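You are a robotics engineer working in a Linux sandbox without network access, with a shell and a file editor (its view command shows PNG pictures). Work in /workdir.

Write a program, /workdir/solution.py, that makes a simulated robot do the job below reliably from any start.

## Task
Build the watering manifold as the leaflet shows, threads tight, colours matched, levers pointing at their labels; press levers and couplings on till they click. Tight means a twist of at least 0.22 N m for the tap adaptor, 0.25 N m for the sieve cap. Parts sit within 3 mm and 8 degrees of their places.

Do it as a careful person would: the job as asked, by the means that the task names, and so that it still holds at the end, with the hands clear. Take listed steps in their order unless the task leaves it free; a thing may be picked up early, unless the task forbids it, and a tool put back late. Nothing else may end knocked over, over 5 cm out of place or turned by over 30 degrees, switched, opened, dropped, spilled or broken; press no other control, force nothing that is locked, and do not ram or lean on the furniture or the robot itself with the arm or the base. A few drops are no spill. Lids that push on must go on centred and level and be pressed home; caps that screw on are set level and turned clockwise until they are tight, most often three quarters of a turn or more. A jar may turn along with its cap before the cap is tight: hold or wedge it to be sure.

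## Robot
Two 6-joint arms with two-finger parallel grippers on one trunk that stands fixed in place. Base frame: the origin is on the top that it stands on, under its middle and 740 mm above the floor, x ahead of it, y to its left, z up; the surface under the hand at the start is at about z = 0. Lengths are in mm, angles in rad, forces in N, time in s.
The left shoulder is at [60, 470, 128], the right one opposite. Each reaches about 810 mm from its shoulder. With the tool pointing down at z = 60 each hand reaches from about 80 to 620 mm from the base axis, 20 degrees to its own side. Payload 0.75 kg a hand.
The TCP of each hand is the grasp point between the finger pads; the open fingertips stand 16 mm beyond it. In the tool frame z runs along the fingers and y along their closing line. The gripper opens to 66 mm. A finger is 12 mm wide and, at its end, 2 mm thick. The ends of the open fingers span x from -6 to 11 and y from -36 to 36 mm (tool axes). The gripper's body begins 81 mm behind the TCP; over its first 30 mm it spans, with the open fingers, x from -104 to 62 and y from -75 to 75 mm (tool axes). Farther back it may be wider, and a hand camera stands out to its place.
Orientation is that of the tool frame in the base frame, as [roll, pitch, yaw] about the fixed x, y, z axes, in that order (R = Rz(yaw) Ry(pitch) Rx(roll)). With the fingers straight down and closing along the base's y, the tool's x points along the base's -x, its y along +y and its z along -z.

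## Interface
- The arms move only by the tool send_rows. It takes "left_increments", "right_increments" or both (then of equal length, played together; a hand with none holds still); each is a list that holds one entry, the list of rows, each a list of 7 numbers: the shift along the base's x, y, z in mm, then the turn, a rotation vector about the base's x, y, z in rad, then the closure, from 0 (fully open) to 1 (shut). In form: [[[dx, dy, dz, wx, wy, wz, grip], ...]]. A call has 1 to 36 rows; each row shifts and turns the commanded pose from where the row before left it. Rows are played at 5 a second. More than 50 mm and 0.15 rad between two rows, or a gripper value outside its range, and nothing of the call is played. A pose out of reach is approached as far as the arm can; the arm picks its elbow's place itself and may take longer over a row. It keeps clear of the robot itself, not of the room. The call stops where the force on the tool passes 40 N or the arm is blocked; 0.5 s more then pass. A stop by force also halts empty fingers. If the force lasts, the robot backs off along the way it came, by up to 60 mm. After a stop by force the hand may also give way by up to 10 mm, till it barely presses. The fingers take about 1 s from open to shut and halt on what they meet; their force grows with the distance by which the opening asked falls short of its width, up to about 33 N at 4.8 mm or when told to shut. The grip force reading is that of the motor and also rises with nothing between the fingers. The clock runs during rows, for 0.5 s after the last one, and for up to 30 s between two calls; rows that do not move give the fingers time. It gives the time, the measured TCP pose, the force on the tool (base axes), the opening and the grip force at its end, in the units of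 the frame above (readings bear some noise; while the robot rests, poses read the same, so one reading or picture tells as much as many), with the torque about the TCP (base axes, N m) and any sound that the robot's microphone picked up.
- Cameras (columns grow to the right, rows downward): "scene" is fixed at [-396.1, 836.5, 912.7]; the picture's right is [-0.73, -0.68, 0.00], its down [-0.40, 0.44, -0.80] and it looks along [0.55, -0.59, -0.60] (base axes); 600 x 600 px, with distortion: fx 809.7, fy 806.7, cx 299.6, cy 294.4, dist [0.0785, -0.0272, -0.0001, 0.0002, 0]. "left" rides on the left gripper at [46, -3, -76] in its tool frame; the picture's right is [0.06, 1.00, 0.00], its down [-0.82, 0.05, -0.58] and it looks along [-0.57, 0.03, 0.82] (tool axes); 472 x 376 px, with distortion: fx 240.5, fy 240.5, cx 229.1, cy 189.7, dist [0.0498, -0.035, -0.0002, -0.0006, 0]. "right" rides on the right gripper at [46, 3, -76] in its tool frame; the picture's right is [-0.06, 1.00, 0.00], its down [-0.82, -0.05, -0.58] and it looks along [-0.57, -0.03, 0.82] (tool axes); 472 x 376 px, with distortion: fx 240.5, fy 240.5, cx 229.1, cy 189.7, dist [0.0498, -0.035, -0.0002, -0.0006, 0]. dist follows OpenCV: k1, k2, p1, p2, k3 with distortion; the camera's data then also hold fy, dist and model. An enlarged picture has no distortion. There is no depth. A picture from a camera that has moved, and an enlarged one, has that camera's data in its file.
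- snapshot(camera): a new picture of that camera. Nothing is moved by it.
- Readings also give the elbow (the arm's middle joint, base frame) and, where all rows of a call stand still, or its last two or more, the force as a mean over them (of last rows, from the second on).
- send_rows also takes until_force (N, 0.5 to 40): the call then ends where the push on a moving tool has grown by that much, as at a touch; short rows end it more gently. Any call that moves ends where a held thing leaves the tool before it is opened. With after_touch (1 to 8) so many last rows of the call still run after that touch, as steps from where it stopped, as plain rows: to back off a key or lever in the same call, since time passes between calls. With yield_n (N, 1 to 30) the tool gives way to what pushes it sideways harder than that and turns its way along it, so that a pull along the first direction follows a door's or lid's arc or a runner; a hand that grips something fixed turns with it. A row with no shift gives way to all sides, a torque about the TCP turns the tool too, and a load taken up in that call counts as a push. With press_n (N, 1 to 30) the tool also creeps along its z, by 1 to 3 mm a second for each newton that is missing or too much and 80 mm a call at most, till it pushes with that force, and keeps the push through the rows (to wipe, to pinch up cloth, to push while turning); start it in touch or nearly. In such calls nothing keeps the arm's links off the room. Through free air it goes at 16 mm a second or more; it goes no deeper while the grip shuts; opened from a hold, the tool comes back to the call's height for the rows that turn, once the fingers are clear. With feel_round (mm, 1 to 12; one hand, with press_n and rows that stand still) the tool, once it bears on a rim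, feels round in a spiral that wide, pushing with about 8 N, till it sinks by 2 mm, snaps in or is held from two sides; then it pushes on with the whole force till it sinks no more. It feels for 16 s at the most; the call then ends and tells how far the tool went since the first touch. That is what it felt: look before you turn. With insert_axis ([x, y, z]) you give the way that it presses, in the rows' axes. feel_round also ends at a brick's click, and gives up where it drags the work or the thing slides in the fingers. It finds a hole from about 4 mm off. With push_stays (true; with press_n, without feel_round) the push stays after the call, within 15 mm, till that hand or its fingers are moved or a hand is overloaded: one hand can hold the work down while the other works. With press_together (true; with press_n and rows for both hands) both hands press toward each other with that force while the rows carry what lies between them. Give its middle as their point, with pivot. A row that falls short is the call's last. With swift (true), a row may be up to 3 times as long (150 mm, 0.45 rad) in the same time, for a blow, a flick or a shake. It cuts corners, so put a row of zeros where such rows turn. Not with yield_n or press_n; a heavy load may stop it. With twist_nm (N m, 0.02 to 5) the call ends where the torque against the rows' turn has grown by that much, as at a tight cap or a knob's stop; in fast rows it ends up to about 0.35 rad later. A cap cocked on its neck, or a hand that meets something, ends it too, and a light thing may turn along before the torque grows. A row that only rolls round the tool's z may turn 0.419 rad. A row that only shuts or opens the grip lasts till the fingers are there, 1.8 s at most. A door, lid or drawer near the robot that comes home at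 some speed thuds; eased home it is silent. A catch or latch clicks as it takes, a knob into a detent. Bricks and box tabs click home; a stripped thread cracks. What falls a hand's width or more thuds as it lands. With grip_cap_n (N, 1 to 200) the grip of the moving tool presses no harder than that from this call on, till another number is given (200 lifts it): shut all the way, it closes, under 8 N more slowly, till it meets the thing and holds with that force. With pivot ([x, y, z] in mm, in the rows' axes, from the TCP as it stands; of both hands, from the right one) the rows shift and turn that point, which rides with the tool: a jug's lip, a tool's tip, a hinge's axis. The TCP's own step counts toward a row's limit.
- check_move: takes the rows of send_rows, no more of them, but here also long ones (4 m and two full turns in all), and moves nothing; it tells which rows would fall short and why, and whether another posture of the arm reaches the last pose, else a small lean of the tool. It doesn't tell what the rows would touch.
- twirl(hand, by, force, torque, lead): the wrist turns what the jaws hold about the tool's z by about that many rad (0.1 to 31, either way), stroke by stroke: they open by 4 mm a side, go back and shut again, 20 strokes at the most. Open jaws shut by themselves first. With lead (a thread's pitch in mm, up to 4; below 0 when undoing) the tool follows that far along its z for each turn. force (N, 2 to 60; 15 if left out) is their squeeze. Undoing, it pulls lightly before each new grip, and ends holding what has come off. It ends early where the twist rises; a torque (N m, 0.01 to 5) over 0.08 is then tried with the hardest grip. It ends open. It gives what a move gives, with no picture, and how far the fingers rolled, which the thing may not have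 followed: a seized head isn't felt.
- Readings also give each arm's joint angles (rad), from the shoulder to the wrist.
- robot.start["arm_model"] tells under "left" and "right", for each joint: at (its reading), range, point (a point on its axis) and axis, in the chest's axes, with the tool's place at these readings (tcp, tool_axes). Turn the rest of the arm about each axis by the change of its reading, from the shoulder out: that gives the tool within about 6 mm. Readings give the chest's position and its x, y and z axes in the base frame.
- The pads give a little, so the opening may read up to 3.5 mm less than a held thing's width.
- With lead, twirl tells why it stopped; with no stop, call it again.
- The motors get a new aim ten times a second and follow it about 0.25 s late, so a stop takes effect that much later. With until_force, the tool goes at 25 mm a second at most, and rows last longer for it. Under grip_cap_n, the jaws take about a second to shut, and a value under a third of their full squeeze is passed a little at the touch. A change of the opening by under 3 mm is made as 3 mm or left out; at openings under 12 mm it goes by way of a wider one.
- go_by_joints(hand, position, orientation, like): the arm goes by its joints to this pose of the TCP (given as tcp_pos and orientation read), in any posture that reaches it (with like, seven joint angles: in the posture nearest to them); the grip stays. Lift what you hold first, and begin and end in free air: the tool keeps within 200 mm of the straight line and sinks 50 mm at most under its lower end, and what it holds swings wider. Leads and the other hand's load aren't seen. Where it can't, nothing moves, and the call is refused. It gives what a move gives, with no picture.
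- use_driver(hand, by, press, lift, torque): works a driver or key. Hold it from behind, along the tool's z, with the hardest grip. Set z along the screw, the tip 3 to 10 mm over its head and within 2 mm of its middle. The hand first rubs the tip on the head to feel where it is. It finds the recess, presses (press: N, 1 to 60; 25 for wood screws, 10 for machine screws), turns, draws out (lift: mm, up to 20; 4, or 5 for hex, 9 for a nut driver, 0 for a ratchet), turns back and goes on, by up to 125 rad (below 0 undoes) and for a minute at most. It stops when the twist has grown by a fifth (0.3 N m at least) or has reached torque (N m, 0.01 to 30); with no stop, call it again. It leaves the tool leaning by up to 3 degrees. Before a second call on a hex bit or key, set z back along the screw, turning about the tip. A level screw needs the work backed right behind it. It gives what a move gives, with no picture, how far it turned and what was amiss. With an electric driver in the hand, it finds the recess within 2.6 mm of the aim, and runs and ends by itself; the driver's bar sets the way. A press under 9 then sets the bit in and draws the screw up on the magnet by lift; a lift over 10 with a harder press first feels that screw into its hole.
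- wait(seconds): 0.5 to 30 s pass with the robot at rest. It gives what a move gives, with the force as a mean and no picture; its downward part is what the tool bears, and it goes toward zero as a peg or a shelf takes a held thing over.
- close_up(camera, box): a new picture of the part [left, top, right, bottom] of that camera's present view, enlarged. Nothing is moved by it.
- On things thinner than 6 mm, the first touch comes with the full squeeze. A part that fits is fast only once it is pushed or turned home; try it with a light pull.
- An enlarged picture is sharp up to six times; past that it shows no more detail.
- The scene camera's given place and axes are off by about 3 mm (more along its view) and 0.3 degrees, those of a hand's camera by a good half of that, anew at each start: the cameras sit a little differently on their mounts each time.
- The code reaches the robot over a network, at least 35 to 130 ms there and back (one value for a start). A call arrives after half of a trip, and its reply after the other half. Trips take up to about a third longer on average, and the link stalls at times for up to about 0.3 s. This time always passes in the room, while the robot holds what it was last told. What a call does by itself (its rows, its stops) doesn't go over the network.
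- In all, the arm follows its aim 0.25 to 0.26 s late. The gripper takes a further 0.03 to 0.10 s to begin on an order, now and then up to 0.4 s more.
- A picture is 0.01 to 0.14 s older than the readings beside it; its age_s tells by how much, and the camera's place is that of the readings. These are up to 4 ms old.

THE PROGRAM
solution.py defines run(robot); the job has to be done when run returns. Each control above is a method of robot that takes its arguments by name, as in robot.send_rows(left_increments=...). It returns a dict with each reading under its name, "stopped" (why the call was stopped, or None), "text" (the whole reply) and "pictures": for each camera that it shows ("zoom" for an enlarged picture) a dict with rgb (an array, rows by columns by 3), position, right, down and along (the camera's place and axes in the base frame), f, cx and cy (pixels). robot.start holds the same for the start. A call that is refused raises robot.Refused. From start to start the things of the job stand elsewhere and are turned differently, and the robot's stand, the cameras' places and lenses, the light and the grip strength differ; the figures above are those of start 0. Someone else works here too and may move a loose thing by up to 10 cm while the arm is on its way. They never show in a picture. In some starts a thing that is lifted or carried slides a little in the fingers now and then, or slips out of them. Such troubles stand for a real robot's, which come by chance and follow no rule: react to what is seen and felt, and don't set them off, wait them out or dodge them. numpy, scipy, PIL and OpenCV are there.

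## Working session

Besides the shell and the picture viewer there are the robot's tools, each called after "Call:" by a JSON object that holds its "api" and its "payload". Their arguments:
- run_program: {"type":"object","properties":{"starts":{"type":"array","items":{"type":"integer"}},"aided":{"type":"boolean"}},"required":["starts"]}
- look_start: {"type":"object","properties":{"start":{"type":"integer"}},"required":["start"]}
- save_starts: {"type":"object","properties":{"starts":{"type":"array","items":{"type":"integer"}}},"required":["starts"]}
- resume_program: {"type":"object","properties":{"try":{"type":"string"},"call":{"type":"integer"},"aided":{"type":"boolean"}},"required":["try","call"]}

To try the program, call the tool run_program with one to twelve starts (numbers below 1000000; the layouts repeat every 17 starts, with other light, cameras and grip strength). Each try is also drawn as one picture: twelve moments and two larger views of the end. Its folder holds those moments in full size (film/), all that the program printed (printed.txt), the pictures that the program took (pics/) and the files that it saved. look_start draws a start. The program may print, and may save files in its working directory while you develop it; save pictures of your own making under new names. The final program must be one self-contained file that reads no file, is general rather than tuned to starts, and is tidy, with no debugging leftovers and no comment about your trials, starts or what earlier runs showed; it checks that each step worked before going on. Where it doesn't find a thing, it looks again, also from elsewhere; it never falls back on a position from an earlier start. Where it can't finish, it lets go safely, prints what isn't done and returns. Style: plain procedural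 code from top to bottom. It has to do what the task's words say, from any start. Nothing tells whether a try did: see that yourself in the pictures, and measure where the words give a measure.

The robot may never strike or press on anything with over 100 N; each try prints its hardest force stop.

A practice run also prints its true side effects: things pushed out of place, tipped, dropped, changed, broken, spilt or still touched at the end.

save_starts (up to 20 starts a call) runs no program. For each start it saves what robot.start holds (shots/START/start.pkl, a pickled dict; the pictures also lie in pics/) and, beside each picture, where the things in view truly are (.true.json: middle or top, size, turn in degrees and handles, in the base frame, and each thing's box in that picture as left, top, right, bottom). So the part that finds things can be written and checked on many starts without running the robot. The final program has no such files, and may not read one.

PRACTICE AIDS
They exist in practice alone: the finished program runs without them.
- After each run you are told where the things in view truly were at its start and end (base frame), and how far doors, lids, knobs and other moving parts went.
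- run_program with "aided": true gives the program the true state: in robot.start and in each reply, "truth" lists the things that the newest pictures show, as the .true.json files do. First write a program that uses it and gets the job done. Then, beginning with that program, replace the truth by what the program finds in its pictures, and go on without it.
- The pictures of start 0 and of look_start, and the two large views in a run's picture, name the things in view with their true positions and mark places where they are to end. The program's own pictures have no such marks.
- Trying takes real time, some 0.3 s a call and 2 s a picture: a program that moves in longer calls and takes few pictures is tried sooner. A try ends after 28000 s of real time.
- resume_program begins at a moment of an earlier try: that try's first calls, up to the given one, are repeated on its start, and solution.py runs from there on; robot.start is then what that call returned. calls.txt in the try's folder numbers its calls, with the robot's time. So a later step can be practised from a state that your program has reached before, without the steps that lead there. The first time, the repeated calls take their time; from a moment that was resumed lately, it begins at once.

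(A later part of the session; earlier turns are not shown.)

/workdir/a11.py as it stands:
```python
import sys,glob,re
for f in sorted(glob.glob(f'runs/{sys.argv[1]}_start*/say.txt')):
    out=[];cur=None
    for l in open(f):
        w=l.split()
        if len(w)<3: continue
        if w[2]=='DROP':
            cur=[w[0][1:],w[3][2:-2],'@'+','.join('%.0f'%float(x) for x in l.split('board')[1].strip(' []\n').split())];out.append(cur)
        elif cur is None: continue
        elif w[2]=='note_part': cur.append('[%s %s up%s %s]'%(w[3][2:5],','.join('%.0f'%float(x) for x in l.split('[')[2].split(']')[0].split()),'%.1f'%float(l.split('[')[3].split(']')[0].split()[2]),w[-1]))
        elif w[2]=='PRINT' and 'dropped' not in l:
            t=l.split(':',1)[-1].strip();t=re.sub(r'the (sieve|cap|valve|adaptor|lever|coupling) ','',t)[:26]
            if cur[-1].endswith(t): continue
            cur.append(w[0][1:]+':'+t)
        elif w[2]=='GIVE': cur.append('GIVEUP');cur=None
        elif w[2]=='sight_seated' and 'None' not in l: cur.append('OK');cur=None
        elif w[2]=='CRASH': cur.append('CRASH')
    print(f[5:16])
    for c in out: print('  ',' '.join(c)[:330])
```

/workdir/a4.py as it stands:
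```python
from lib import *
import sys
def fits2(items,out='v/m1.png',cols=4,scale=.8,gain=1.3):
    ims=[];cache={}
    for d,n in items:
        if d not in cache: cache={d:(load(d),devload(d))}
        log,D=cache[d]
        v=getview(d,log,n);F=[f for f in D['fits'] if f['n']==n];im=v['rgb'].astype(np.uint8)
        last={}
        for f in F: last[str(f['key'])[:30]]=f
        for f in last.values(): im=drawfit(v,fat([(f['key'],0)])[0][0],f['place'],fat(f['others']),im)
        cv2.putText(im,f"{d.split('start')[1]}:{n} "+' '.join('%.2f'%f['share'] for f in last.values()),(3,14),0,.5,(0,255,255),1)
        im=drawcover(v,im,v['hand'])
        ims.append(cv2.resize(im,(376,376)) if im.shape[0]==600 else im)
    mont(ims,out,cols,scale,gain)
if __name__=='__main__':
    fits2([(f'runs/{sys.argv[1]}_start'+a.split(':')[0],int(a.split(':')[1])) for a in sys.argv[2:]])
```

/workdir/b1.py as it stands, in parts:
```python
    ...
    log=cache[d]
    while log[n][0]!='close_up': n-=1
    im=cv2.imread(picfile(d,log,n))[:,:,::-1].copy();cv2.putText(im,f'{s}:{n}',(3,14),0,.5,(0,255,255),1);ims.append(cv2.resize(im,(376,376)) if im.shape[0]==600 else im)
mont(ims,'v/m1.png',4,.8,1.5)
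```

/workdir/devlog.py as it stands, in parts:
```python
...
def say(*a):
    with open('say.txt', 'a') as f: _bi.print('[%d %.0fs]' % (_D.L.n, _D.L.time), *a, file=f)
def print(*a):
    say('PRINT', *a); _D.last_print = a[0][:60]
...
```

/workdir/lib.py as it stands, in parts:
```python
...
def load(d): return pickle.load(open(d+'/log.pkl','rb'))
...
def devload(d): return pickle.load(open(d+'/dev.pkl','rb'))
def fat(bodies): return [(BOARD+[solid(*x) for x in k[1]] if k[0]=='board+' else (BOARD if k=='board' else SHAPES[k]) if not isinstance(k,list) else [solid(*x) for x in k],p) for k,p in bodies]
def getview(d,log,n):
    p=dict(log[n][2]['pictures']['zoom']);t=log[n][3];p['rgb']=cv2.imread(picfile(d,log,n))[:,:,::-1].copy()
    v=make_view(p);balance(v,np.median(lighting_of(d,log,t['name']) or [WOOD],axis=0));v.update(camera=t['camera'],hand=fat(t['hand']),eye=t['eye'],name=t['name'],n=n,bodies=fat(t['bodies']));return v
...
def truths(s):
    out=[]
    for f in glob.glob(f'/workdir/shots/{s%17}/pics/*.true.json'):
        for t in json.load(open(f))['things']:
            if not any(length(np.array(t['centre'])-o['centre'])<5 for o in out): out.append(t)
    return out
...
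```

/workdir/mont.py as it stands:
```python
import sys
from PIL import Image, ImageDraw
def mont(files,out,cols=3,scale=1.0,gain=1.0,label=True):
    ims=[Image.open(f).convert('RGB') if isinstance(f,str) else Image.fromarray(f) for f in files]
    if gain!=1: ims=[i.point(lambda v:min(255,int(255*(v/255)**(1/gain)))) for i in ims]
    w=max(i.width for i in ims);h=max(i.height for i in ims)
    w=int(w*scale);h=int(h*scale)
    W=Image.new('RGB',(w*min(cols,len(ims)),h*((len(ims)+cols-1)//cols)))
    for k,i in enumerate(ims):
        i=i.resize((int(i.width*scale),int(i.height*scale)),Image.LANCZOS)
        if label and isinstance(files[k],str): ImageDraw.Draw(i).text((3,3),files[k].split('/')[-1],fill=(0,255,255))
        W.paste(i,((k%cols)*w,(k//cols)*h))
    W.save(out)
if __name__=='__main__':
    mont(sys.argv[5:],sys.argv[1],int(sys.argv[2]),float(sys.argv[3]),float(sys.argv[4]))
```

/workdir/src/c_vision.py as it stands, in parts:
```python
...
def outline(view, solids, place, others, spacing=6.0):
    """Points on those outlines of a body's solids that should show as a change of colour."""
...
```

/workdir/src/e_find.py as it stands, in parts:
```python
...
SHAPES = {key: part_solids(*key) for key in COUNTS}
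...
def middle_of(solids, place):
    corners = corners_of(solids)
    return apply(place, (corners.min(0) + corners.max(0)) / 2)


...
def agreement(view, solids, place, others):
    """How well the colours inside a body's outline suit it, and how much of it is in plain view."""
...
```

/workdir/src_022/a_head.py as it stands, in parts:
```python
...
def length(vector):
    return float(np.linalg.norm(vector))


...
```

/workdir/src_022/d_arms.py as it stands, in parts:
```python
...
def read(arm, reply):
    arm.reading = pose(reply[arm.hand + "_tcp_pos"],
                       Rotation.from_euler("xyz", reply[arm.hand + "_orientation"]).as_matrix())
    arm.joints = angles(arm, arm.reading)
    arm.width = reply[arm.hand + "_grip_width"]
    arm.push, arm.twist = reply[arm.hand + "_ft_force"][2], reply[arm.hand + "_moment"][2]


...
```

```bash
cd /workdir && python3 a11.py 025; grep -h "end;" runs/025*/say.txt
```

```text
025_start10
   114 sieve @-13,209,112 [sie 352,202,13 up0.0 0.85]
   184 sieve @20,339,83 [sie 368,272,22 up1.0 0.87] [val 474,259,7 up0.1 0.77] OK
   239 cap @-218,237,68 [cap 90,192,13 up1.0 0.94] 251:is no longer where it was [cap 84,113,11 up1.0 0.9] OK
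   538 valve @1,-97,106 [val 255,-104,24 up0.2 0.79] OK
   939 adaptor @-30,59,133 [ada 455,49,28 up1.0 0.9] OK
   1274 lever @-44,-175,91 [lev 241,-235,7 up1.0 0.99] OK
   1383 lever @-82,-164,88 [lev 240,-210,7 up1.0 0.99]
   1402 lever @-171,24,45 [lev 136,-16,9 up-0.0 0.95] OK
   1596 coupling @-190,195,137 [cou -6,191,15 up-0.2 0.92] OK
   1773 coupling @-171,-107,96 [cou 50,-183,15 up-0.2 0.99]
   1793 coupling @-215,-88,108 [cou 148,-193,14 up0.0 0.92] OK
025_start10
   210 sieve @109,313,87 [sie 493,222,13 up-0.0 0.93] OK
   320 cap @-143,160,104 [cap 24,-82,25 up0.0 0.88]
   339 cap @-238,88,106 [cap -39,-154,15 up-1.0 0.84] OK
   632 valve @-1,-32,102 645:is no longer where it was [ada 131,257,23 up1.0 0.81] [val 133,-327,11 up-1.0 0.79] OK
   1000 adaptor @-79,40,102 1008:is no longer where it was OK
   1238 adaptor @-49,104,134 [ada 146,-44,30 up0.4 0.57] [ada 147,-47,28 up0.2 0.82] 1255:is no longer where it was [ada 139,-36,28 up-0.1 0.61] [ada 143,-38,18 up-0.5 0.88] OK
   1662 lever @-66,9,87 [lev 258,-238,18 up-0.1 0.82] 1670:no way is clear to take th 1733:lies otherwise than it see OK
   1994 coupling @85,-131,73 [cou 343,-442,24 up1.0 0.95]
   2014 coupling @25,-200,105 [cou 365,-408,15 up0.0 0.91] OK
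   2264 coupling @106,-51,101 [cou 402,-274,15 up-0.0 0.88] OK
025_start10
   201 cap @-13,200,135 [cap 208,205,15 up-1.0 0.83] 239:the left arm stopped: stop 264:lies otherwise than it see OK
   557 valve @-190,145,44 [val 72,107,10 up0.2 0.81] OK
   1479 lever @-78,-19,96 [lev 244,-139,26 up0.9 0.62] [lev 243,-139,21 up1.0 0.64] [lev 246,-140,20 up0.1 0.71] [lev 246,-139,24 up0.1 0.87]
   1537 lever @-223,61,89 [lev 112,-112,8 up-0.0 0.98] OK
   1652 lever @-66,-97,301 [lev 250,-346,7 up-1.0 0.99]
   1700 lever @-190,204,119 [lev 142,75,7 up-1.0 0.96] OK
025_start10
   121 sieve @-51,226,117 [sie 308,248,20 up-0.4 0.83]
   184 sieve @-23,299,69 [sie 143,434,16 up0.1 0.64] [sie 618,473,13 up0.0 0.94] OK
   306 cap @26,384,68 [cap 395,344,12 up1.0 0.96]
   328 cap @1,182,130 [cap 419,444,14 up1.0 0.8] OK
   577 valve @2,-101,105 [val 326,-69,26 up-1.0 0.57] [val 327,-71,28 up-1.0 0.86] OK
   725 valve @47,303,84 [val 354,270,10 up0.2 0.99] OK
   1097 adaptor @87,126,132 [ada 451,45,22 up-0.3 0.59] [ada 449,43,19 up-0.0 0.6] [ada 449,39,20 up-0.5 0.85] OK
   1346 adaptor @-132,56,149 [cou 78,-56,15 up-0.2 0.85] [ada 181,-126,22 up0.0 0.85]
   1376 adaptor @-232,-18,92 [cou 72,-89,17 up-0.2 0.82] [ada 69,-14,20 up-0.5 0.82] [cou 184,-196,17 up-0.0 0.94] OK
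   1717 lever @-98,-134,85 [lev 245,-142,7 up1.0 0.98] OK
   1813 lever @-251,-10,74 [lev 190,-31,8 up1.0 1.0] 1828:the hand doesn't get down  OK
   1887 coupling @-32,-289,100 [cou 386,-230,16 up0.0 0.98] [cou 382,-310,15 up0.0 0.98] OK
   2055 coupling @-313,-45,189 [cou 12,-99,17 up-0.0 0.8]
   2096 coupling @-34,-91,131 [cou 196,-154,24 up1.0 0.87] OK
025_start10
   118 sieve @-155,199,75 [sie 172,309,10 up-0.0 0.92]
   138 sieve @-164,24,83 [sie 147,60,11 up0.0 0.73] [sie 150,60,6 up-0.1 0.79] OK
   391 valve @74,215,89 [val 426,331,10 up0.2 0.95]
   411 valve @-105,157,98 [val 285,302,9 up0.2 0.73] [val 284,300,8 up0.2 0.93] OK
   523 valve @-198,129,96 [val 153,-16,12 up-1.0 0.9]
   562 valve @41,281,88 [val 383,346,11 up0.2 0.95] OK
   722 valve @-147,7,86 [val 142,-26,12 up-1.0 1.0] 740:has slipped out of the fin [val 127,6,8 up0.2 0.98] OK
   816 adaptor @33,193,125 [ada 329,415,22 up-0.0 0.72] [ada 329,416,22 up0.0 0.82] OK
   1171 adaptor @45,152,131 [ada 419,208,22 up0.0 0.73] [ada 418,206,24 up-0.0 0.82] OK
   1361 adaptor @7,300,98 [ada 254,305,31 up0.2 0.64] [ada 251,303,20 up-0.5 0.9]
   1432 adaptor @-187,107,99 [ada 108,158,20 up0.0 0.85] OK
   1636 lever @-193,-55,91 1644:is no longer where it was [lev 126,-2,7 up1.0 0.99] OK
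   1841 lever @-206,-112,94 [lev 140,-82,8 up-0.0 1.0] 1867:the left arm stopped: stop [lev 147,87,9 up-0.0 0.9] OK
   1996 coupling @-231,-55,94 [cou 230,429,16 up-0.0 0.84] OK
   2137 coupling @-33,-85,133 [cou 182,-27,17 up-0.0 0.6] 2151:is no longer where it was [cou 182,-27,13 up-0.2 0.93] OK
   2387 coupling @-204,116,148 [cou 129,169,15 up0.0 0.9] OK
025_start11
   132 sieve @31,277,96 [sie 417,273,12 up-0.0 0.94]
   152 sieve @36,366,72 [sie 326,239,12 up0.1 0.89] OK
   258 cap @-3,181,124 [cap 411,183,14 up-1.0 0.87]
   278 cap @48,377,104 [cap 410,311,12 up1.0 0.9] OK
   546 valve @-57,242,84 [val 348,159,12 up-1.0 1.0]
   584 valve @-212,39,84 [val 68,-15,10 up0.2 0.9] OK
   842 adaptor @-59,254,90 [ada 327,256,18 up-0.5 0.84]
   867 adaptor @-240,113,88 [ada 98,48,24 up1.0 0.9] OK
   1036 adaptor @-231,93,52 [ada 199,120,22 up0.0 0.59] [ada 202,120,19 up-0.5 0.84]
   1116 adaptor @-209,42,112 [ada 94,-13,18 up-0.5 0.88] OK
   1330 adaptor @-77,240,108 [ada 319,215,20 up0.1 0.55] [ada 319,217,18 up-0.0 0.6] [ada 317,213,26 up-0.2 0.76] OK
   1585 lever @-10,-242,93 [lev 376,-340,8 up1.0 0.99] [cou 317,-286,17 up0.0 0.97]
   1609 lever @-84,-140,89 [lev 289,-245,14 up0.9 0.96] OK
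   1760 lever @-184,-258,283 [lev 153,-313,10 up0.0 0.95]
   1796 lever @-241,5,70 [lev 96,-117,10 up-0.0 0.95] OK
   1884 coupling @-264,-68,82 [cou 160,-350,17 up-0.0 0.93] OK
   2122 coupling @-226,58,106 [cou 157,-53,13 up-0.2 0.91] OK
025_start11
   123 sieve @-73,169,105 286:no sieve is to be seen [cap 161,-439,32 up-0.3 0.62] 512:no sieve is to be seen [cap 162,-439,33 up-0.3 0.64] 736:no sieve is to be seen [cap 161,-473,28 up-0.3 0.58] 812:no sieve is to be seen GIVEUP
   1246 valve @-22,-70,99 [val 175,79,12 up-1.0 0.77]
   1299 valve @-170,-19,92 [val 101,78,11 up0.2 0.78] OK
   1388 valve @-175,77,110 [val 157,74,12 up-1.0 1.0]
   1445 valve @-190,65,85 [val 200,147,9 up0.2 0.97] OK
   2193 lever @-80,4,92 [lev 166,-11,9 up-0.0 0.98] 2229:lies otherwise than it see OK
   2415 lever @-231,-66,92 [lev 169,-84,7 up1.0 1.0] OK
   2740 coupling @-153,-133,100 [cou 91,-178,25 up1.0 0.8]
   2786 coupling @-136,49,110 [cou 223,217,24 up1.0 0.74] [cou 224,218,25 up1.0 0.87] OK
025_start11
   1392 coupling @-188,44,96 [cou 101,39,25 up1.0 0.86] OK
[1960 2436s] end; cpu 118
[2356 3084s] end; cpu 178
[2119 2662s] end; cpu 131
[2222 2839s] end; cpu 147
[2484 3273s] end; cpu 161
[2217 2730s] end; cpu 154
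[2847 4087s] end; cpu 270
[1615 1971s] end; cpu 86
```

```bash
cd /workdir && grep -H "!!" runs/025*/say.txt | grep -v thud | cut -c1-230; grep -c DROP runs/025*/say.txt | tr '\n' ' '; echo; show(){ awk -v a=$2 -v b=$3 '{n=substr($1,2)+0; if(n>=a&&n<=b) print}' runs/025_start$1/say.txt | cut -c1-190; echo; }; show 106 201 290; show 108 1841 1900; show 107 1813 1850; show 104 1000 1030;  show 104 1662 1760
```

```text
runs/025_start101/say.txt:[1556 1906s]    !! stopped in row 20 (right hand): the held thing left the tool; the commanded pose is now the measured one
runs/025_start106/say.txt:[239 322s]    !! stopped in row 18 (left hand): the arm was blocked (hand on something outside); the commanded pose is now the measured one
runs/025_start106/say.txt:[2063 2596s]    !! stopped in row 3 (left hand): the held thing left the tool; the commanded pose is now the measured one
runs/025_start108/say.txt:[1867 2465s]    !! stopped in row 3 (left hand): the held thing left the tool; the commanded pose is now the measured one
runs/025_start101/say.txt:11 runs/025_start104/say.txt:10 runs/025_start106/say.txt:6 runs/025_start107/say.txt:14 runs/025_start108/say.txt:16 runs/025_start111/say.txt:17 runs/025_start115/say.txt:9 runs/025_start117/say.txt:1 
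[201 272s] DROP ('cap', 'plain') from [297.52  56.64 134.82] board [-13.02 199.85 134.82]
[202 273s] PRINT cap: dropped
[206 278s] sight_seat   [ 0.14 -0.24  0.77] 0.89
[207 278s] sight_seated cap None 0.03
[208 278s] sight_seat   [ 0.19 -0.48  0.58] 0.83
[209 278s] sight_seated cap None 0.0
[214 283s] note_part ('cap', 'plain') [207.91 205.12  14.89] up [ 0.05 -0.05 -1.  ] 0.83
[214 283s] recover []
[214 283s] choose ===== cap [207.26 204.53  28.21] {'left': [0.0]}
[214 283s] plan_move ('cap', 'plain') left [236.65 150.    27.18] tips 1 q [-1.5   0.29  2.23  1.22  1.   -2.35]
[224 297s] pick left [209.14 204.43  26.45] w 52.8 q [-0.77  0.41  1.94 -0.44  1.38 -0.5 ]
[226 298s] look_in_hand   True [ 8.59 -0.43 -3.49] [-0.62  0.    0.79] 0.95
[228 303s] look_in_hand   True [ 9.08 -0.8  -2.44] [-0.62  0.    0.78] 1.0
[233 308s] sink   h -1.0 [-72.33 292.85  26.14] off [ 1.04 -0.72] 10.6
[236 312s] put_down [236.65 150.    27.18]
[236 312s] plan_move ('cap', 'plain') left [250. 125.   0.] tips 0 q [-0.65  0.43  2.05 -1.06  1.09  2.39]
[239 322s]    !! stopped in row 18 (left hand): the arm was blocked (hand on something outside); the commanded pose is now the measured one
[239 322s] PRINT cap: the left arm stopped: stopped in row 18 (left hand): the arm was blocked (hand on something outside); the commanded pose is now the measured one
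[242 325s] recover []
[242 325s] choose ===== cap [262.59 155.85  29.55] {'left': [0.0]}
[242 325s] plan_move ('cap', 'plain') left [275. 150.   0.] tips 0 q [-1.43  0.35  2.19  1.25  0.98 -2.37]
[252 339s] pick left [260.25 155.72  27.61] w 52.2 q [-1.41  0.2   2.22  0.99  0.86  1.01]
[254 340s] look_in_hand   True [10.28  0.32 17.41] [-0.78  0.01 -0.62] 0.77
[256 347s] look_in_hand   True [10.54 -0.22 17.34] [-0.78  0.01 -0.62] 0.69
[259 350s] sink   h 1.3 [-35.45 295.83   1.38] off [-0.49  2.32] 7.0
[262 354s] put_down [275. 150.   0.]
[264 357s] PRINT cap: the cap lies otherwise than it seemed to
[267 361s] recover []
[267 361s] choose ===== cap [274.94 150.6   28.75] {'left': [0.0]}
[267 361s] plan_move ('cap', 'plain') left [261.76 148.26  27.17] tips 1 q [-1.43  0.35  2.13  1.16  1.05 -2.32]
[277 375s] pick left [275.07 151.11  27.01] w 52.5 q [-0.68  0.45  1.83 -0.63  1.22 -0.83]
[279 376s] look_in_hand   True [ 8.42 -0.82 -3.95] [-0.62 -0.    0.79] 1.0
[281 381s] look_in_hand   True [ 8.45 -0.75 -2.98] [-0.62  0.    0.79] 0.99
[286 386s] sink   h -0.1 [-48.36 291.2   26.99] off [-0.09 -0.52] 9.7
[289 390s] put_down [261.76 148.26  27.17]
[289 390s] plan_move ('cap', 'plain') left [275. 150.   0.] tips 0 q [-1.43  0.41  2.07  1.1   1.1  -2.36]

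[1841 2422s] DROP ('lever', 'red') from [150.29 -54.55  93.68] board [-205.58 -111.86   93.68]
[1842 2423s] PRINT lever of the red outlet: dropped
[1850 2436s] note_part ('lever', 'red') [139.61 -81.98   8.45] up [ 0.14  0.99 -0.  ] 1.0
[1850 2436s] recover []
[1850 2436s] choose ===== lever of the red outlet [124.41 -82.33  10.31] {'left': [0.0, -0.25, 0.25]}
[1850 2436s] plan_move ('lever', 'red') left [136.16  43.33   0.  ] tips 0 q [-1.07  0.31  2.26 -1.56  0.69  2.34]
[1862 2455s] pick left [125.08 -80.09   9.61] w 45.1 q [-1.22  0.61  1.52 -0.82  0.78 -1.82]
[1864 2457s] look_in_hand   True [ 6.84 12.48 22.56] [-0.79 -0.01 -0.61] 0.88
[1866 2464s] look_in_hand   True [ 7.33 13.39 22.47] [-0.8  -0.01 -0.61] 0.59
[1867 2465s]    !! stopped in row 3 (left hand): the held thing left the tool; the commanded pose is now the measured one
[1867 2465s] PRINT lever of the red outlet: the left arm stopped: stopped in row 3 (left hand): the held thing left the tool; the commanded pose is now the measured one
[1874 2474s] note_part ('lever', 'red') [147.46  86.87   9.15] up [ 0.14  0.99 -0.  ] 0.9
[1874 2474s] recover []
[1874 2474s] choose ===== lever of the red outlet [162.28  90.28  10.97] {'left': [0.0, -0.25, 0.25]}
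[1874 2474s] plan_move ('lever', 'red') left [162.39 108.82  11.12] tips 1 q [-1.31  0.28  1.93 -0.12  0.9  -1.33]
[1884 2486s] pick left [162.32  90.52  10.65] w 14.7 q [-1.33  0.32  1.86 -0.1   0.95 -0.96]
[1886 2488s] look_in_hand   True [-23.28   8.88   6.9 ] [-0. -1.  0.] 0.87
[1888 2490s] look_in_hand   True [-23.07   8.31   7.44] [-0. -1.  0.] 0.94
[1892 2495s] sink   h -0.7 [-190.96   51.05   10.28] off [-0.05 -0.26] 8.1
[1895 2498s] put_down [162.39 108.82  11.12]
[1895 2498s] plan_move ('lever', 'red') left [158.65 109.7    0.  ] tips 0 q [-1.73  0.21  2.47  1.73  0.67 -2.58]

[1813 2342s] DROP ('lever', 'red') from [107.68  -5.01  73.93] board [-251.34   -9.95   73.93]
[1814 2344s] PRINT lever of the red outlet: dropped
[1822 2356s] note_part ('lever', 'red') [190.01 -31.03   7.8 ] up [-0.  0.  1.] 1.0
[1822 2356s] recover []
[1822 2356s] choose ===== lever of the red outlet [177.07 -32.19  -0.31] {'left': [0.0, -0.25, 0.25]}
[1828 2364s] PRINT lever of the red outlet: the hand doesn't get down to the lever
[1831 2368s] recover []
[1831 2368s] choose ===== lever of the red outlet [175.94 -31.35  -1.46] {'left': [0.0, -0.25, 0.25]}
[1841 2382s] pick left [176.78 -30.39  -1.44] w 19.1 q [-1.25  0.72  1.19 -0.22  1.32  1.92]
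[1843 2384s] look_in_hand   True [ 1.94  0.11 20.68] [-0.24 -0.   -0.97] 1.0
[1845 2391s] look_in_hand   True [ 3.37  0.41 20.46] [-0.25 -0.   -0.97] 1.0
[1847 2392s] look_in_hand   True [ 3.11  0.24 20.28] [-0.25 -0.   -0.97] 0.98
[1848 2392s] sight_seat   [0.09 0.15 0.39] 0.79

[1000 1280s] DROP ('adaptor', 'plain') from [ 233.59 -203.23  102.18] board [-79.46  40.44 102.18]
[1001 1282s] PRINT adaptor of the yellow outlet: dropped
[1005 1286s] recover []
[1005 1286s] choose ===== adaptor of the yellow outlet [269.38 102.45   1.66] {'right': [0.0]}
[1005 1286s] plan_move ('adaptor', 'plain') left [125.   0.   0.] tips 0 q [-1.47  0.55  1.48  0.09  1.12 -2.08]
[1008 1294s] PRINT adaptor of the yellow outlet: the adaptor is no longer where it was
[1011 1297s] recover []
[1011 1297s] choose ===== adaptor of the yellow outlet [130.82 256.62   1.85] {'right': [0.0]}
[1011 1297s] plan_move ('adaptor', 'plain') left [125.  -0.   0.] tips 0 q [-1.47  0.55  1.48  0.09  1.12 -0.77]
[1021 1308s] pick left [130.88 255.28   0.38] w 35.8 q [-1.29 -0.16  2.5   0.1   0.81 -1.76]
[1023 1310s] look_in_hand   True [-0.42  0.69 21.64] [ 0.  0. -1.] 0.97
[1025 1314s] look_in_hand   True [-0.44  0.46 21.66] [-0. -0. -1.] 0.92
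[1029 1318s] sink   h 1.5 [-187.38  243.27    1.46] off [ 0.3  -0.52] 9.9

[1662 2203s] DROP ('lever', 'red') from [ 247.24 -234.83   86.62] board [-65.88   8.8   86.62]
[1663 2204s] PRINT lever of the red outlet: dropped
[1670 2213s] note_part ('lever', 'red') [ 258.12 -237.9    17.99] up [ 0.07  0.99 -0.15] 0.82
[1670 2213s] recover []
[1670 2213s] choose ===== lever of the red outlet [ 271.47 -230.66   20.03] {'right': [0.0, -0.25, 0.25]}
[1670 2213s] plan_move none
[1670 2213s] plan_rescue none
[1670 2213s] PRINT lever of the red outlet: no way is clear to take the lever
[1670 2213s] recover []
[1670 2213s] choose ===== lever of the red outlet [ 271.47 -230.66   20.03] {'right': [0.0, -0.25, 0.25]}
[1670 2213s] plan_move none
[1670 2213s] plan_rescue none
[1670 2213s] PRINT lever of the red outlet: no way is clear to take the lever
[1670 2213s] recover []
[1670 2213s] choose ===== lever of the red outlet [ 271.47 -230.66   20.03] {'right': [0.0, -0.25, 0.25]}
[1670 2213s] plan_move none
[1670 2213s] plan_rescue none
[1670 2213s] PRINT lever of the red outlet: no way is clear to take the lever
[1670 2213s] recover []
[1670 2213s] choose ===== lever of the red outlet [ 271.47 -230.66   20.03] {'right': [0.0, -0.25, 0.25]}
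[1670 2213s] plan_move none
[1670 2213s] plan_rescue none
[1670 2213s] PRINT lever of the red outlet: no way is clear to take the lever
[1670 2213s] recover []
[1670 2213s] choose ===== lever of the red outlet [ 271.47 -230.66   20.03] {'right': [0.0, -0.25, 0.25]}
[1670 2213s] plan_move none
[1670 2213s] plan_rescue none
[1670 2213s] PRINT lever of the red outlet: no way is clear to take the lever
[1670 2213s] recover []
[1670 2213s] choose ===== lever of the red outlet [ 271.47 -230.66   20.03] {'right': [0.0, -0.25, 0.25]}
[1670 2213s] plan_move none
[1670 2213s] plan_rescue none
[1670 2213s] PRINT lever of the red outlet: no way is clear to take the lever
[1670 2213s] recover []
[1670 2213s] choose ===== lever of the red outlet [ 271.47 -230.66   20.03] {'right': [0.0, -0.25, 0.25]}
[1670 2213s] plan_move none
[1670 2213s] plan_rescue none
[1670 2213s] PRINT lever of the red outlet: no way is clear to take the lever
[1670 2213s] recover []
[1670 2213s] choose ===== lever of the red outlet [ 271.47 -230.66   20.03] {'right': [0.0, -0.25, 0.25]}
[1670 2213s] plan_move none
[1670 2213s] plan_rescue ('lever', 'red') right [ 414.62 -329.18   11.12] tips 1 q [ 0.44  0.32  1.86 -0.13  1.11 -1.88]
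[1677 2233s] pick right [ 269.02 -233.35   21.69] w 15.2 q [ 0.84  0.05  2.2   0.    0.91 -2.32]
[1679 2234s] look_in_hand   True [ 0.73 -7.35 10.91] [-0.05  0.99  0.14] 0.66
[1681 2237s] look_in_hand   True [ 1.08 -7.35 11.76] [-0.05  0.99  0.14] 0.58
[1685 2242s] sink   h -0.9 [101.83 -86.56  10.27] off [ 0.52 -0.61] 7.6
[1688 2246s] put_down [ 414.62 -329.18   11.12]
[1688 2246s] plan_move ('lever', 'red') right [ 415.11 -398.26   11.12] tips 1 q [0.14 0.26 1.95 0.07 1.04 0.51]
[1699 2263s] pick right [ 414.71 -330.85   10.82] w 15.3 q [0.31 0.27 1.93 0.11 1.01 1.02]
[1701 2264s] look_in_hand   True [-0.18  7.91 11.41] [ 0.01 -1.    0.01] 0.91
[1703 2266s] look_in_hand   True [-0.72  8.07 11.52] [ 0.01 -1.    0.01] 0.9
[1707 2271s] sink   h -0.4 [ 100.39 -154.65   10.77] off [-1.19  0.3 ] 10.9
[1710 2275s] put_down [ 415.11 -398.26   11.12]
[1710 2275s] plan_move ('lever', 'red') right [ 387.02 -399.29    0.  ] tips 0 q [-0.3   0.38  2.13  0.98  1.2  -2.51]
[1719 2287s] pick right [ 413.73 -398.43   10.65] w 45.1 q [-0.14  0.07  2.43  1.18  0.65  0.81]
[1721 2288s] look_in_hand   True [ 5.15 12.92 22.09] [-0.79 -0.01 -0.61] 0.86
[1723 2296s] look_in_hand   True [ 3.82 12.57 25.29] [-0.8  -0.01 -0.6 ] 0.75
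[1728 2301s] sink   h -1.8 [  74.1  -155.66   -1.41] off [ 0.55 -0.11] 15.3
[1731 2305s] put_down [ 387.02 -399.29    0.  ]
[1733 2310s] PRINT lever of the red outlet: the lever lies otherwise than it seemed to
[1736 2314s] recover []
[1736 2314s] choose ===== lever of the red outlet [ 387.69 -401.72   16.12] {'right': [0.0, -0.25, 0.25]}
[1736 2314s] plan_move ('lever', 'red') right [ 412.1  -409.39   10.  ] tips 1 q [-0.29  0.36  2.16  1.02  1.17 -2.51]
[1743 2324s] pick right [ 387.45 -401.77   16.15] w 45.1 q [-0.19  0.25  2.17  0.83  1.    0.87]
[1745 2325s] look_in_hand   True [  4.2  -12.76   6.61] [-0.61 -0.    0.79] 0.97
[1747 2332s] look_in_hand   True [  3.29 -13.56   7.67] [-0.56 -0.    0.83] 0.84
[1752 2338s] sink   h -0.9 [  99.13 -166.1     9.28] off [0.5  0.03] 10.3
[1755 2342s] put_down [ 412.1  -409.39   10.  ]
[1755 2342s] plan_move ('lever', 'red') right [ 388.03 -315.62   11.12] tips 1 q [ 0.38  0.28  1.92  0.07  1.09 -2.74]
```

```bash
cd /workdir && export OMP_NUM_THREADS=1; show(){ awk -v a=$2 -v b=$3 '{n=substr($1,2)+0; if(n>=a&&n<=b) print}' runs/025_start$1/say.txt | grep -v -E "look_in|sight_seat |sink|grip_anew"| cut -c1-190; echo; }; grep prepare runs/025*/say.txt | cut -c1-60; show 104 632 680; show 104 1030 1260 | grep -E "choose|note|PRINT|recover"; cat t3.py; python3 t3.py runs/025_start107 1822 1829; python3 t3.py runs/025_start106 236 242;  python3 a4.py 025 106:238 106:241 106:249 106:251 106:264 104:1008 104:645 107:1826
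```

```text
runs/025_start101/say.txt:[102 150s] prepare [] 18 ['board',
runs/025_start104/say.txt:[189 238s] prepare [] 22 ['board',
runs/025_start106/say.txt:[143 209s] prepare [] 18 ['board',
runs/025_start107/say.txt:[105 150s] prepare [] 18 ['board',
runs/025_start108/say.txt:[105 152s] prepare [] 19 ['board',
runs/025_start111/say.txt:[117 151s] prepare [] 19 ['board',
runs/025_start115/say.txt:[111 172s] prepare [] 18 ['board',
runs/025_start117/say.txt:[107 153s] prepare [] 20 ['board',
[632 796s] DROP ('valve', 'plain') from [ 312.2  -275.49  102.5 ] board [ -1.02 -32.   102.5 ]
[633 797s] PRINT valve of the blue outlet: dropped
[638 800s] sight_seated valve of the blue outlet None 0.0
[640 800s] sight_seated valve of the blue outlet None 0.0
[640 800s] recover []
[640 800s] choose ===== valve of the blue outlet [326.47 292.24  -0.38] {'right': [0.0, -0.25, 0.25]}
[640 800s] plan_move ('valve', 'plain') left [125.   0.   0.] tips 0 q [-1.37  0.47  1.6  -0.18  1.    1.31]
[645 810s] PRINT valve of the blue outlet: the valve is no longer where it was
[659 835s] note_part ('adaptor', 'plain') [130.81 256.59  23.45] up [0. 0. 1.] 0.81

[1172 1500s] choose ===== adaptor of the blue outlet [528.93 158.31   2.78] {'right': [0.0]}
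[1175 1508s] PRINT adaptor of the blue outlet: the adaptor is no longer where it was
[1201 1551s] note_part ('adaptor', 'plain') [ 187.69 -128.88   25.16] up [-0.99  0.06  0.12] 0.77
[1201 1551s] recover [] cpu 6
[1201 1551s] choose ===== adaptor of the blue outlet [540.15 177.81   1.99] {'right': [0.0]}
[1239 1609s] PRINT adaptor of the blue outlet: dropped
[1244 1613s] note_part ('adaptor', 'plain') [146.09 -44.28  30.27] up [-0.93  0.02  0.38] 0.57
[1253 1634s] note_part ('adaptor', 'plain') [147.29 -47.24  28.18] up [-0.97 -0.09  0.24] 0.82
[1253 1634s] recover [] cpu 6
[1253 1634s] choose ===== adaptor of the blue outlet [158.4  -29.45  23.  ] {'right': [0.0]}
[1255 1641s] PRINT adaptor of the blue outlet: the adaptor is no longer where it was
from lib import *
import sys
# true tool path of calls a..b relative to the last one
def arms_of(d):
    return {h:SimpleNamespace(**a) for h,a in devload(d)['job']['arms'].items()}
def trace(d,a,b):
    log=load(d);A=arms_of(d)
    for n in range(a,b):
        name,kw,r,_=log[n]
        if name!='send_rows': continue
        h=[k for k in kw if 'incre' in k][0].split('_')[0];R=np.array(kw[h+'_increments'][0]);read(A[h],r)
        print(n,len(R),R[:,:3].sum(0).round(1),tool_pose(A[h])[:3,3].round(1),(A[h].joints[:5]*1000).round(),r[h+'_ft_force'],r[h+'_grip_width'],r.get('heard',''))
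if __name__=='__main__': trace(sys.argv[1],int(sys.argv[2]),int(sys.argv[3]))
1823 15 [  56.4 -104.  -182.2] [180.2 -34.3  91. ] [-1341.   614.  1116.    24.  1430.] [-0.3, -0.9, 1.8] 32.1 
1825 4 [ -4.4   3.2 -46.7] [177.8 -29.8  45.3] [-1343.   644.  1220.    24.  1306.] [0.3, -0.3, 2.4] 32.1 
1827 3 [ -2.4   0.3 -22.5] [174.1 -29.3  23.5] [-1350.   666.  1257.    24.  1247.] [-0.2, -1.0, 1.5] 32.1 
1828 2 [ 2.4  0.6 -7.9] [174.3 -28.4  16.1] [-1351.   675.  1267.    27.  1231.] [-1.6, 2.0, 7.2] 31.8 
236 4 [-35.4  -2.9  35.1] [209.3 150.1  57.7] [-1609.   212.  2226.  1112.  1085.] [0.1, 0.5, -4.4] 65.6 
237 21 [90.4 27.6 14.9] [298.6 169.1  85.4] [-629.  419. 1645. -545. 1535.] [0.4, -1.0, 1.9] 65.6 
239 27 [-36.2 -13.5 -17.5] [326.1 193.7  80.3] [-938.  618. 1322.  268. 1876.] [-2.7, 3.5, 0.4] 65.6 
240 3 [ 0. -0.  0.] [325.6 193.1  79.9] [-937.  619. 1321.  262. 1876.] [-3.4, 4.3, 0.1] 65.6 
241 1 [ 0. -0.  0.] [325.6 193.   79.9] [-937.  619. 1320.  262. 1876.] [-3.7, 3.9, 0.2] 65.6 Traceback (most recent call last):
  File "/workdir/a4.py", line 17, in <module>
    fits2([(f'runs/{sys.argv[1]}_start'+a.split(':')[0],int(a.split(':')[1])) for a in sys.argv[2:]])
    ~~~~~^^^^^^^^^^^^^^^^^^^^^^^^^^^^^^^^^^^^^^^^^^^^^^^^^^^^^^^^^^^^^^^^^^^^^^^^^^^^^^^^^^^^^^^^^^^^
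  File "/workdir/a4.py", line 8, in fits2
    v=getview(d,log,n);F=[f for f in D['fits'] if f['n']==n];im=v['rgb'].astype(np.uint8)
  File "/workdir/lib.py", line 19, in getview
    p=dict(log[n][2]['pictures']['zoom']);t=log[n][3];p['rgb']=cv2.imread(picfile(d,log,n))[:,:,::-1].copy()
           ~~~~~~~~~~~~~~~~~~~~~^^^^^^^^
KeyError: 'zoom'
```

View /workdir/v/m1.png

```text
The path /workdir/v/m1.png does not exist. Please provide a valid path.
```

```bash
cd /workdir && export OMP_NUM_THREADS=1; python3 - <<'E'
s=open('a4.py').read()
s=s.replace("        v=getview(d,log,n);F","        while log[n][0]!='close_up': n-=1\n        v=getview(d,log,n);F")
open('a4.py','w').write(s)
E
cat > c4.py <<'E'
from lib import *
import sys
# parts known after prepare against the truth
for d in sorted(glob.glob(f'runs/{sys.argv[1]}_start*')):
    s=int(d.split('start')[1]);log=load(d);D=devload(d);T=truths(s)
    n=min(int(l[1:].split()[0]) for l in open(d+'/say.txt') if 'prepare' in l)
    t=next(e[3] for e in log[n:] if e[3] and 'bodies' in e[3]);o=[];err=[]
    for k,p in t['bodies']:
        if isinstance(k,tuple) and k in SHAPES:
            m=middle_of(SHAPES[k],p);c=[x for x in T if x['name'].split()[-1]==k[0]]
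            if k[0] in('cap','lever','coupling','sieve') and sum(1 for k2,_ in t['bodies'] if k2==k)==1: continue
            e=min([length(m-x['centre']) for x in c]+[999]);err.append(e)
            if e>8:
                x=min([x for x in D['notes'] if x[3][0]==k],key=lambda x:length(x[3][1]-p));o.append(f'{k[0]} {m.round()} e{e:.0f} n{x[1]} s{x[3][2]:.2f};')
    print(s,*o)
E
python3 c4.py 025; python3 c4.py 023; python3 a4.py 025 106:238 106:249 106:251 106:264 104:1008 104:645 107:1824 107:1826
```

```text
101 adaptor [405.  57.  24.] e16 n28 s0.92; valve [322. 236.  12.] e10 n34 s0.95; adaptor [388. 257.  24.] e12 n35 s0.89; valve [419. 390.  11.] e10 n39 s0.87; adaptor [477. 452.  24.] e13 n44 s0.85;
104 adaptor [124. 252.  23.] e9 n24 s0.71; adaptor [257.  91.  24.] e14 n25 s0.86; valve [326. 292.  11.] e12 n27 s0.75; sieve [457. 151.  22.] e18 n33 s0.92; adaptor [529. 158.  24.] e20 n34 s0.85;
106
107
108 valve [305. 323.  11.] e10 n28 s0.88; valve [301. 376.  11.] e11 n29 s0.81; lever [ 332. -259.    8.] e10 n31 s0.76; adaptor [258. 449.  22.] e11 n34 s0.63; valve [393. 395.  11.] e10 n35 s0.84; adaptor [439. 285.  24.] e11 n36 s0.90; adaptor [402. 521.  25.] e14 n37 s0.85; adaptor [187. 440.  23.] e12 n41 s0.83; valve [296. 525.  11.] e12 n42 s0.92;
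111 valve [462.  85.  11.] e10 n31 s0.98; valve [473. 246.  11.] e9 n38 s0.96; adaptor [567. 355.  23.] e8 n39 s0.85; lever [455. -98.   7.] e12 n40 s0.99;
115 valve [243. 558.  11.] e9 n46 s0.82;
117 adaptor [155. 328.  22.] e84 n27 s0.86; valve [158. 159.  12.] e11 n28 s0.82; adaptor [284. 290.  24.] e13 n29 s0.85; valve [415. 137.  11.] e12 n30 s1.00; lever [ 230. -185.    8.] e14 n31 s0.99; adaptor [177. 402.  23.] e10 n41 s0.80; valve [188. 499.  11.] e10 n42 s0.85; adaptor [258. 529.  24.] e11 n43 s0.76; valve [29. 73. 11.] e14 n50 s0.82;
35 valve [200.  25.  12.] e8 n30 s0.92; adaptor [ 441. -104.   24.] e8 n34 s0.78; valve [377. 230.  11.] e9 n35 s0.96; adaptor [133. 180.  25.] e10 n39 s0.81; adaptor [179. 372.  25.] e9 n41 s0.84; valve [464. 405.  12.] e9 n47 s0.99;
39
40 valve [305. 323.  11.] e10 n28 s0.87; valve [302. 375.  11.] e10 n29 s0.88; adaptor [258. 449.  22.] e11 n34 s0.69; valve [393. 395.  12.] e10 n35 s0.82; adaptor [439. 285.  25.] e12 n36 s0.91; adaptor [403. 521.  25.] e13 n37 s0.78; adaptor [187. 442.  23.] e11 n41 s0.75; valve [297. 527.  11.] e11 n42 s0.81;
41 adaptor [374. -19.  23.] e9 n28 s0.76;
43 valve [462.  86.  11.] e11 n32 s0.98; lever [455. -96.   8.] e13 n33 s0.90; valve [473. 247.  11.] e10 n40 s0.99; adaptor [567. 356.  24.] e9 n41 s0.89;
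44 adaptor [199. 329.  24.] e8 n28 s0.83; valve [424. 186.  11.] e9 n32 s0.88; adaptor [529. 263.  22.] e9 n33 s0.65;
45 adaptor [245. 291.  25.] e10 n27 s0.85; adaptor [320. 368.  24.] e10 n28 s0.74; adaptor [230. 497.  25.] e10 n42 s0.73; adaptor [507. 353.  23.] e8 n46 s0.83; valve [ 83. 295.  12.] e8 n112 s0.84;
46 adaptor [163. 136.  24.] e12 n27 s0.80; valve [167. -25.  12.] e11 n29 s0.98; valve [222. 271.  11.] e12 n30 s0.91; valve [446. 204.  11.] e11 n32 s0.89; adaptor [434. 438.  23.] e13 n41 s0.83; adaptor [213. 459.  23.] e13 n42 s0.77; adaptor [548. 465.  24.] e13 n45 s0.81;
48 valve [441. 177.  10.] e12 n28 s0.96; adaptor [382. 458.  24.] e9 n37 s0.91; adaptor [422. 525.  23.] e10 n39 s0.56; adaptor [271. 557.  23.] e9 n43 s0.73; adaptor [330. 645.  23.] e12 n45 s0.84; valve [477. 363.  11.] e10 n48 s0.96; valve [459. 414.  11.] e11 n49 s0.96;
```

View /workdir/v/m1.png

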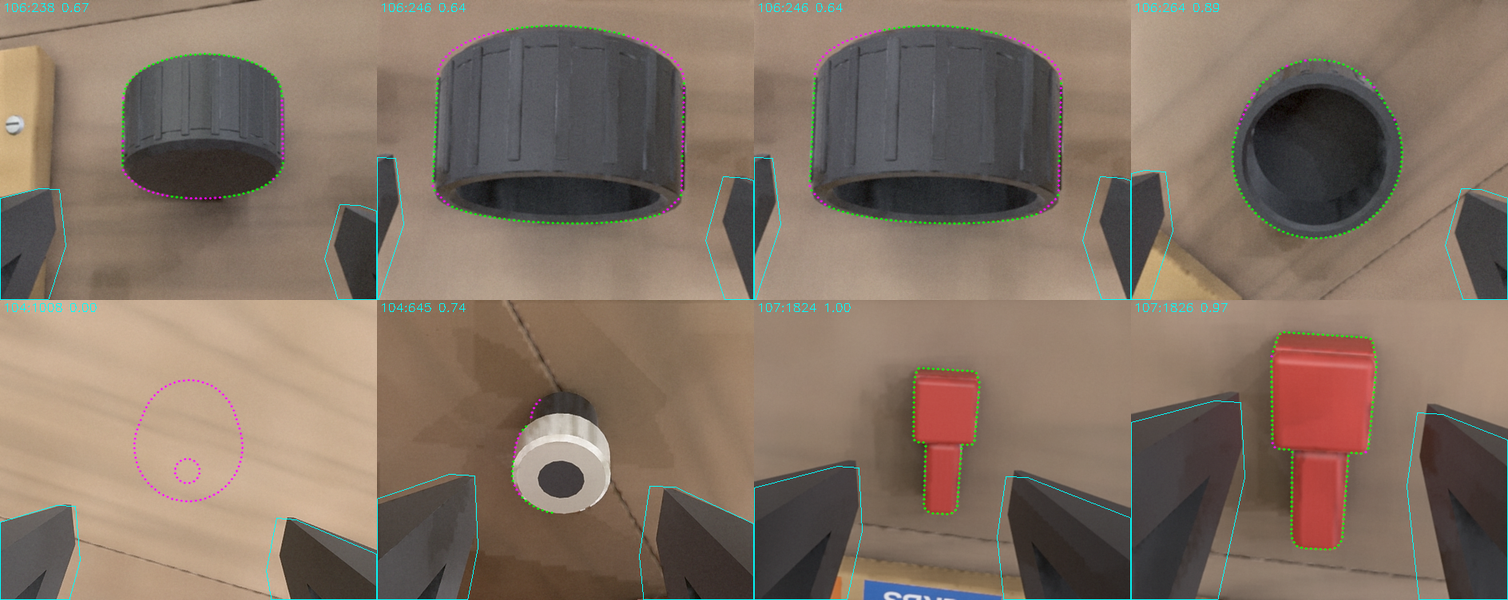

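```bash
cd /workdir && export OMP_NUM_THREADS=1; cat > c5.py <<'E'
from lib import *
import sys
d='runs/025_start104';log=load(d);D=devload(d);n=645
v=getview(d,log,n)
for f in D['fits']:
    if f['n']==n:
        S=SHAPES[f['key']];O=fat(f['others']);print(f['start'][:3,3],f['place'][:3,3],f['share'],agreement(v,S,f['place'],O),len(outline(v,S,f['place'],O)[0]),len(outline(v,S,f['place'],[])[0]))
print([(k,p[:3,3].round()) for k,p in f['others'] if isinstance(k,tuple) and k in SHAPES])
E
python3 c5.py
```

```text
[331.012 302.668  -0.264] [331.224 302.823  -0.5  ] 0.5357142857142857 (np.float64(0.8846551266946913), np.float64(0.9588477366255144)) 86 114
[331.224 302.823  -0.5  ] [331.572 303.311  -1.039] 0.7358490566037735 (np.float64(0.26376469391398133), np.float64(0.051440329218107)) 29 113Traceback (most recent call last):
  File "/workdir/c5.py", line 8, in <module>
    print([(k,p[:3,3].round()) for k,p in f['others'] if isinstance(k,tuple) and k in SHAPES])
                                                                                 ^^^^^^^^^^^
TypeError: unhashable type: 'list'
```

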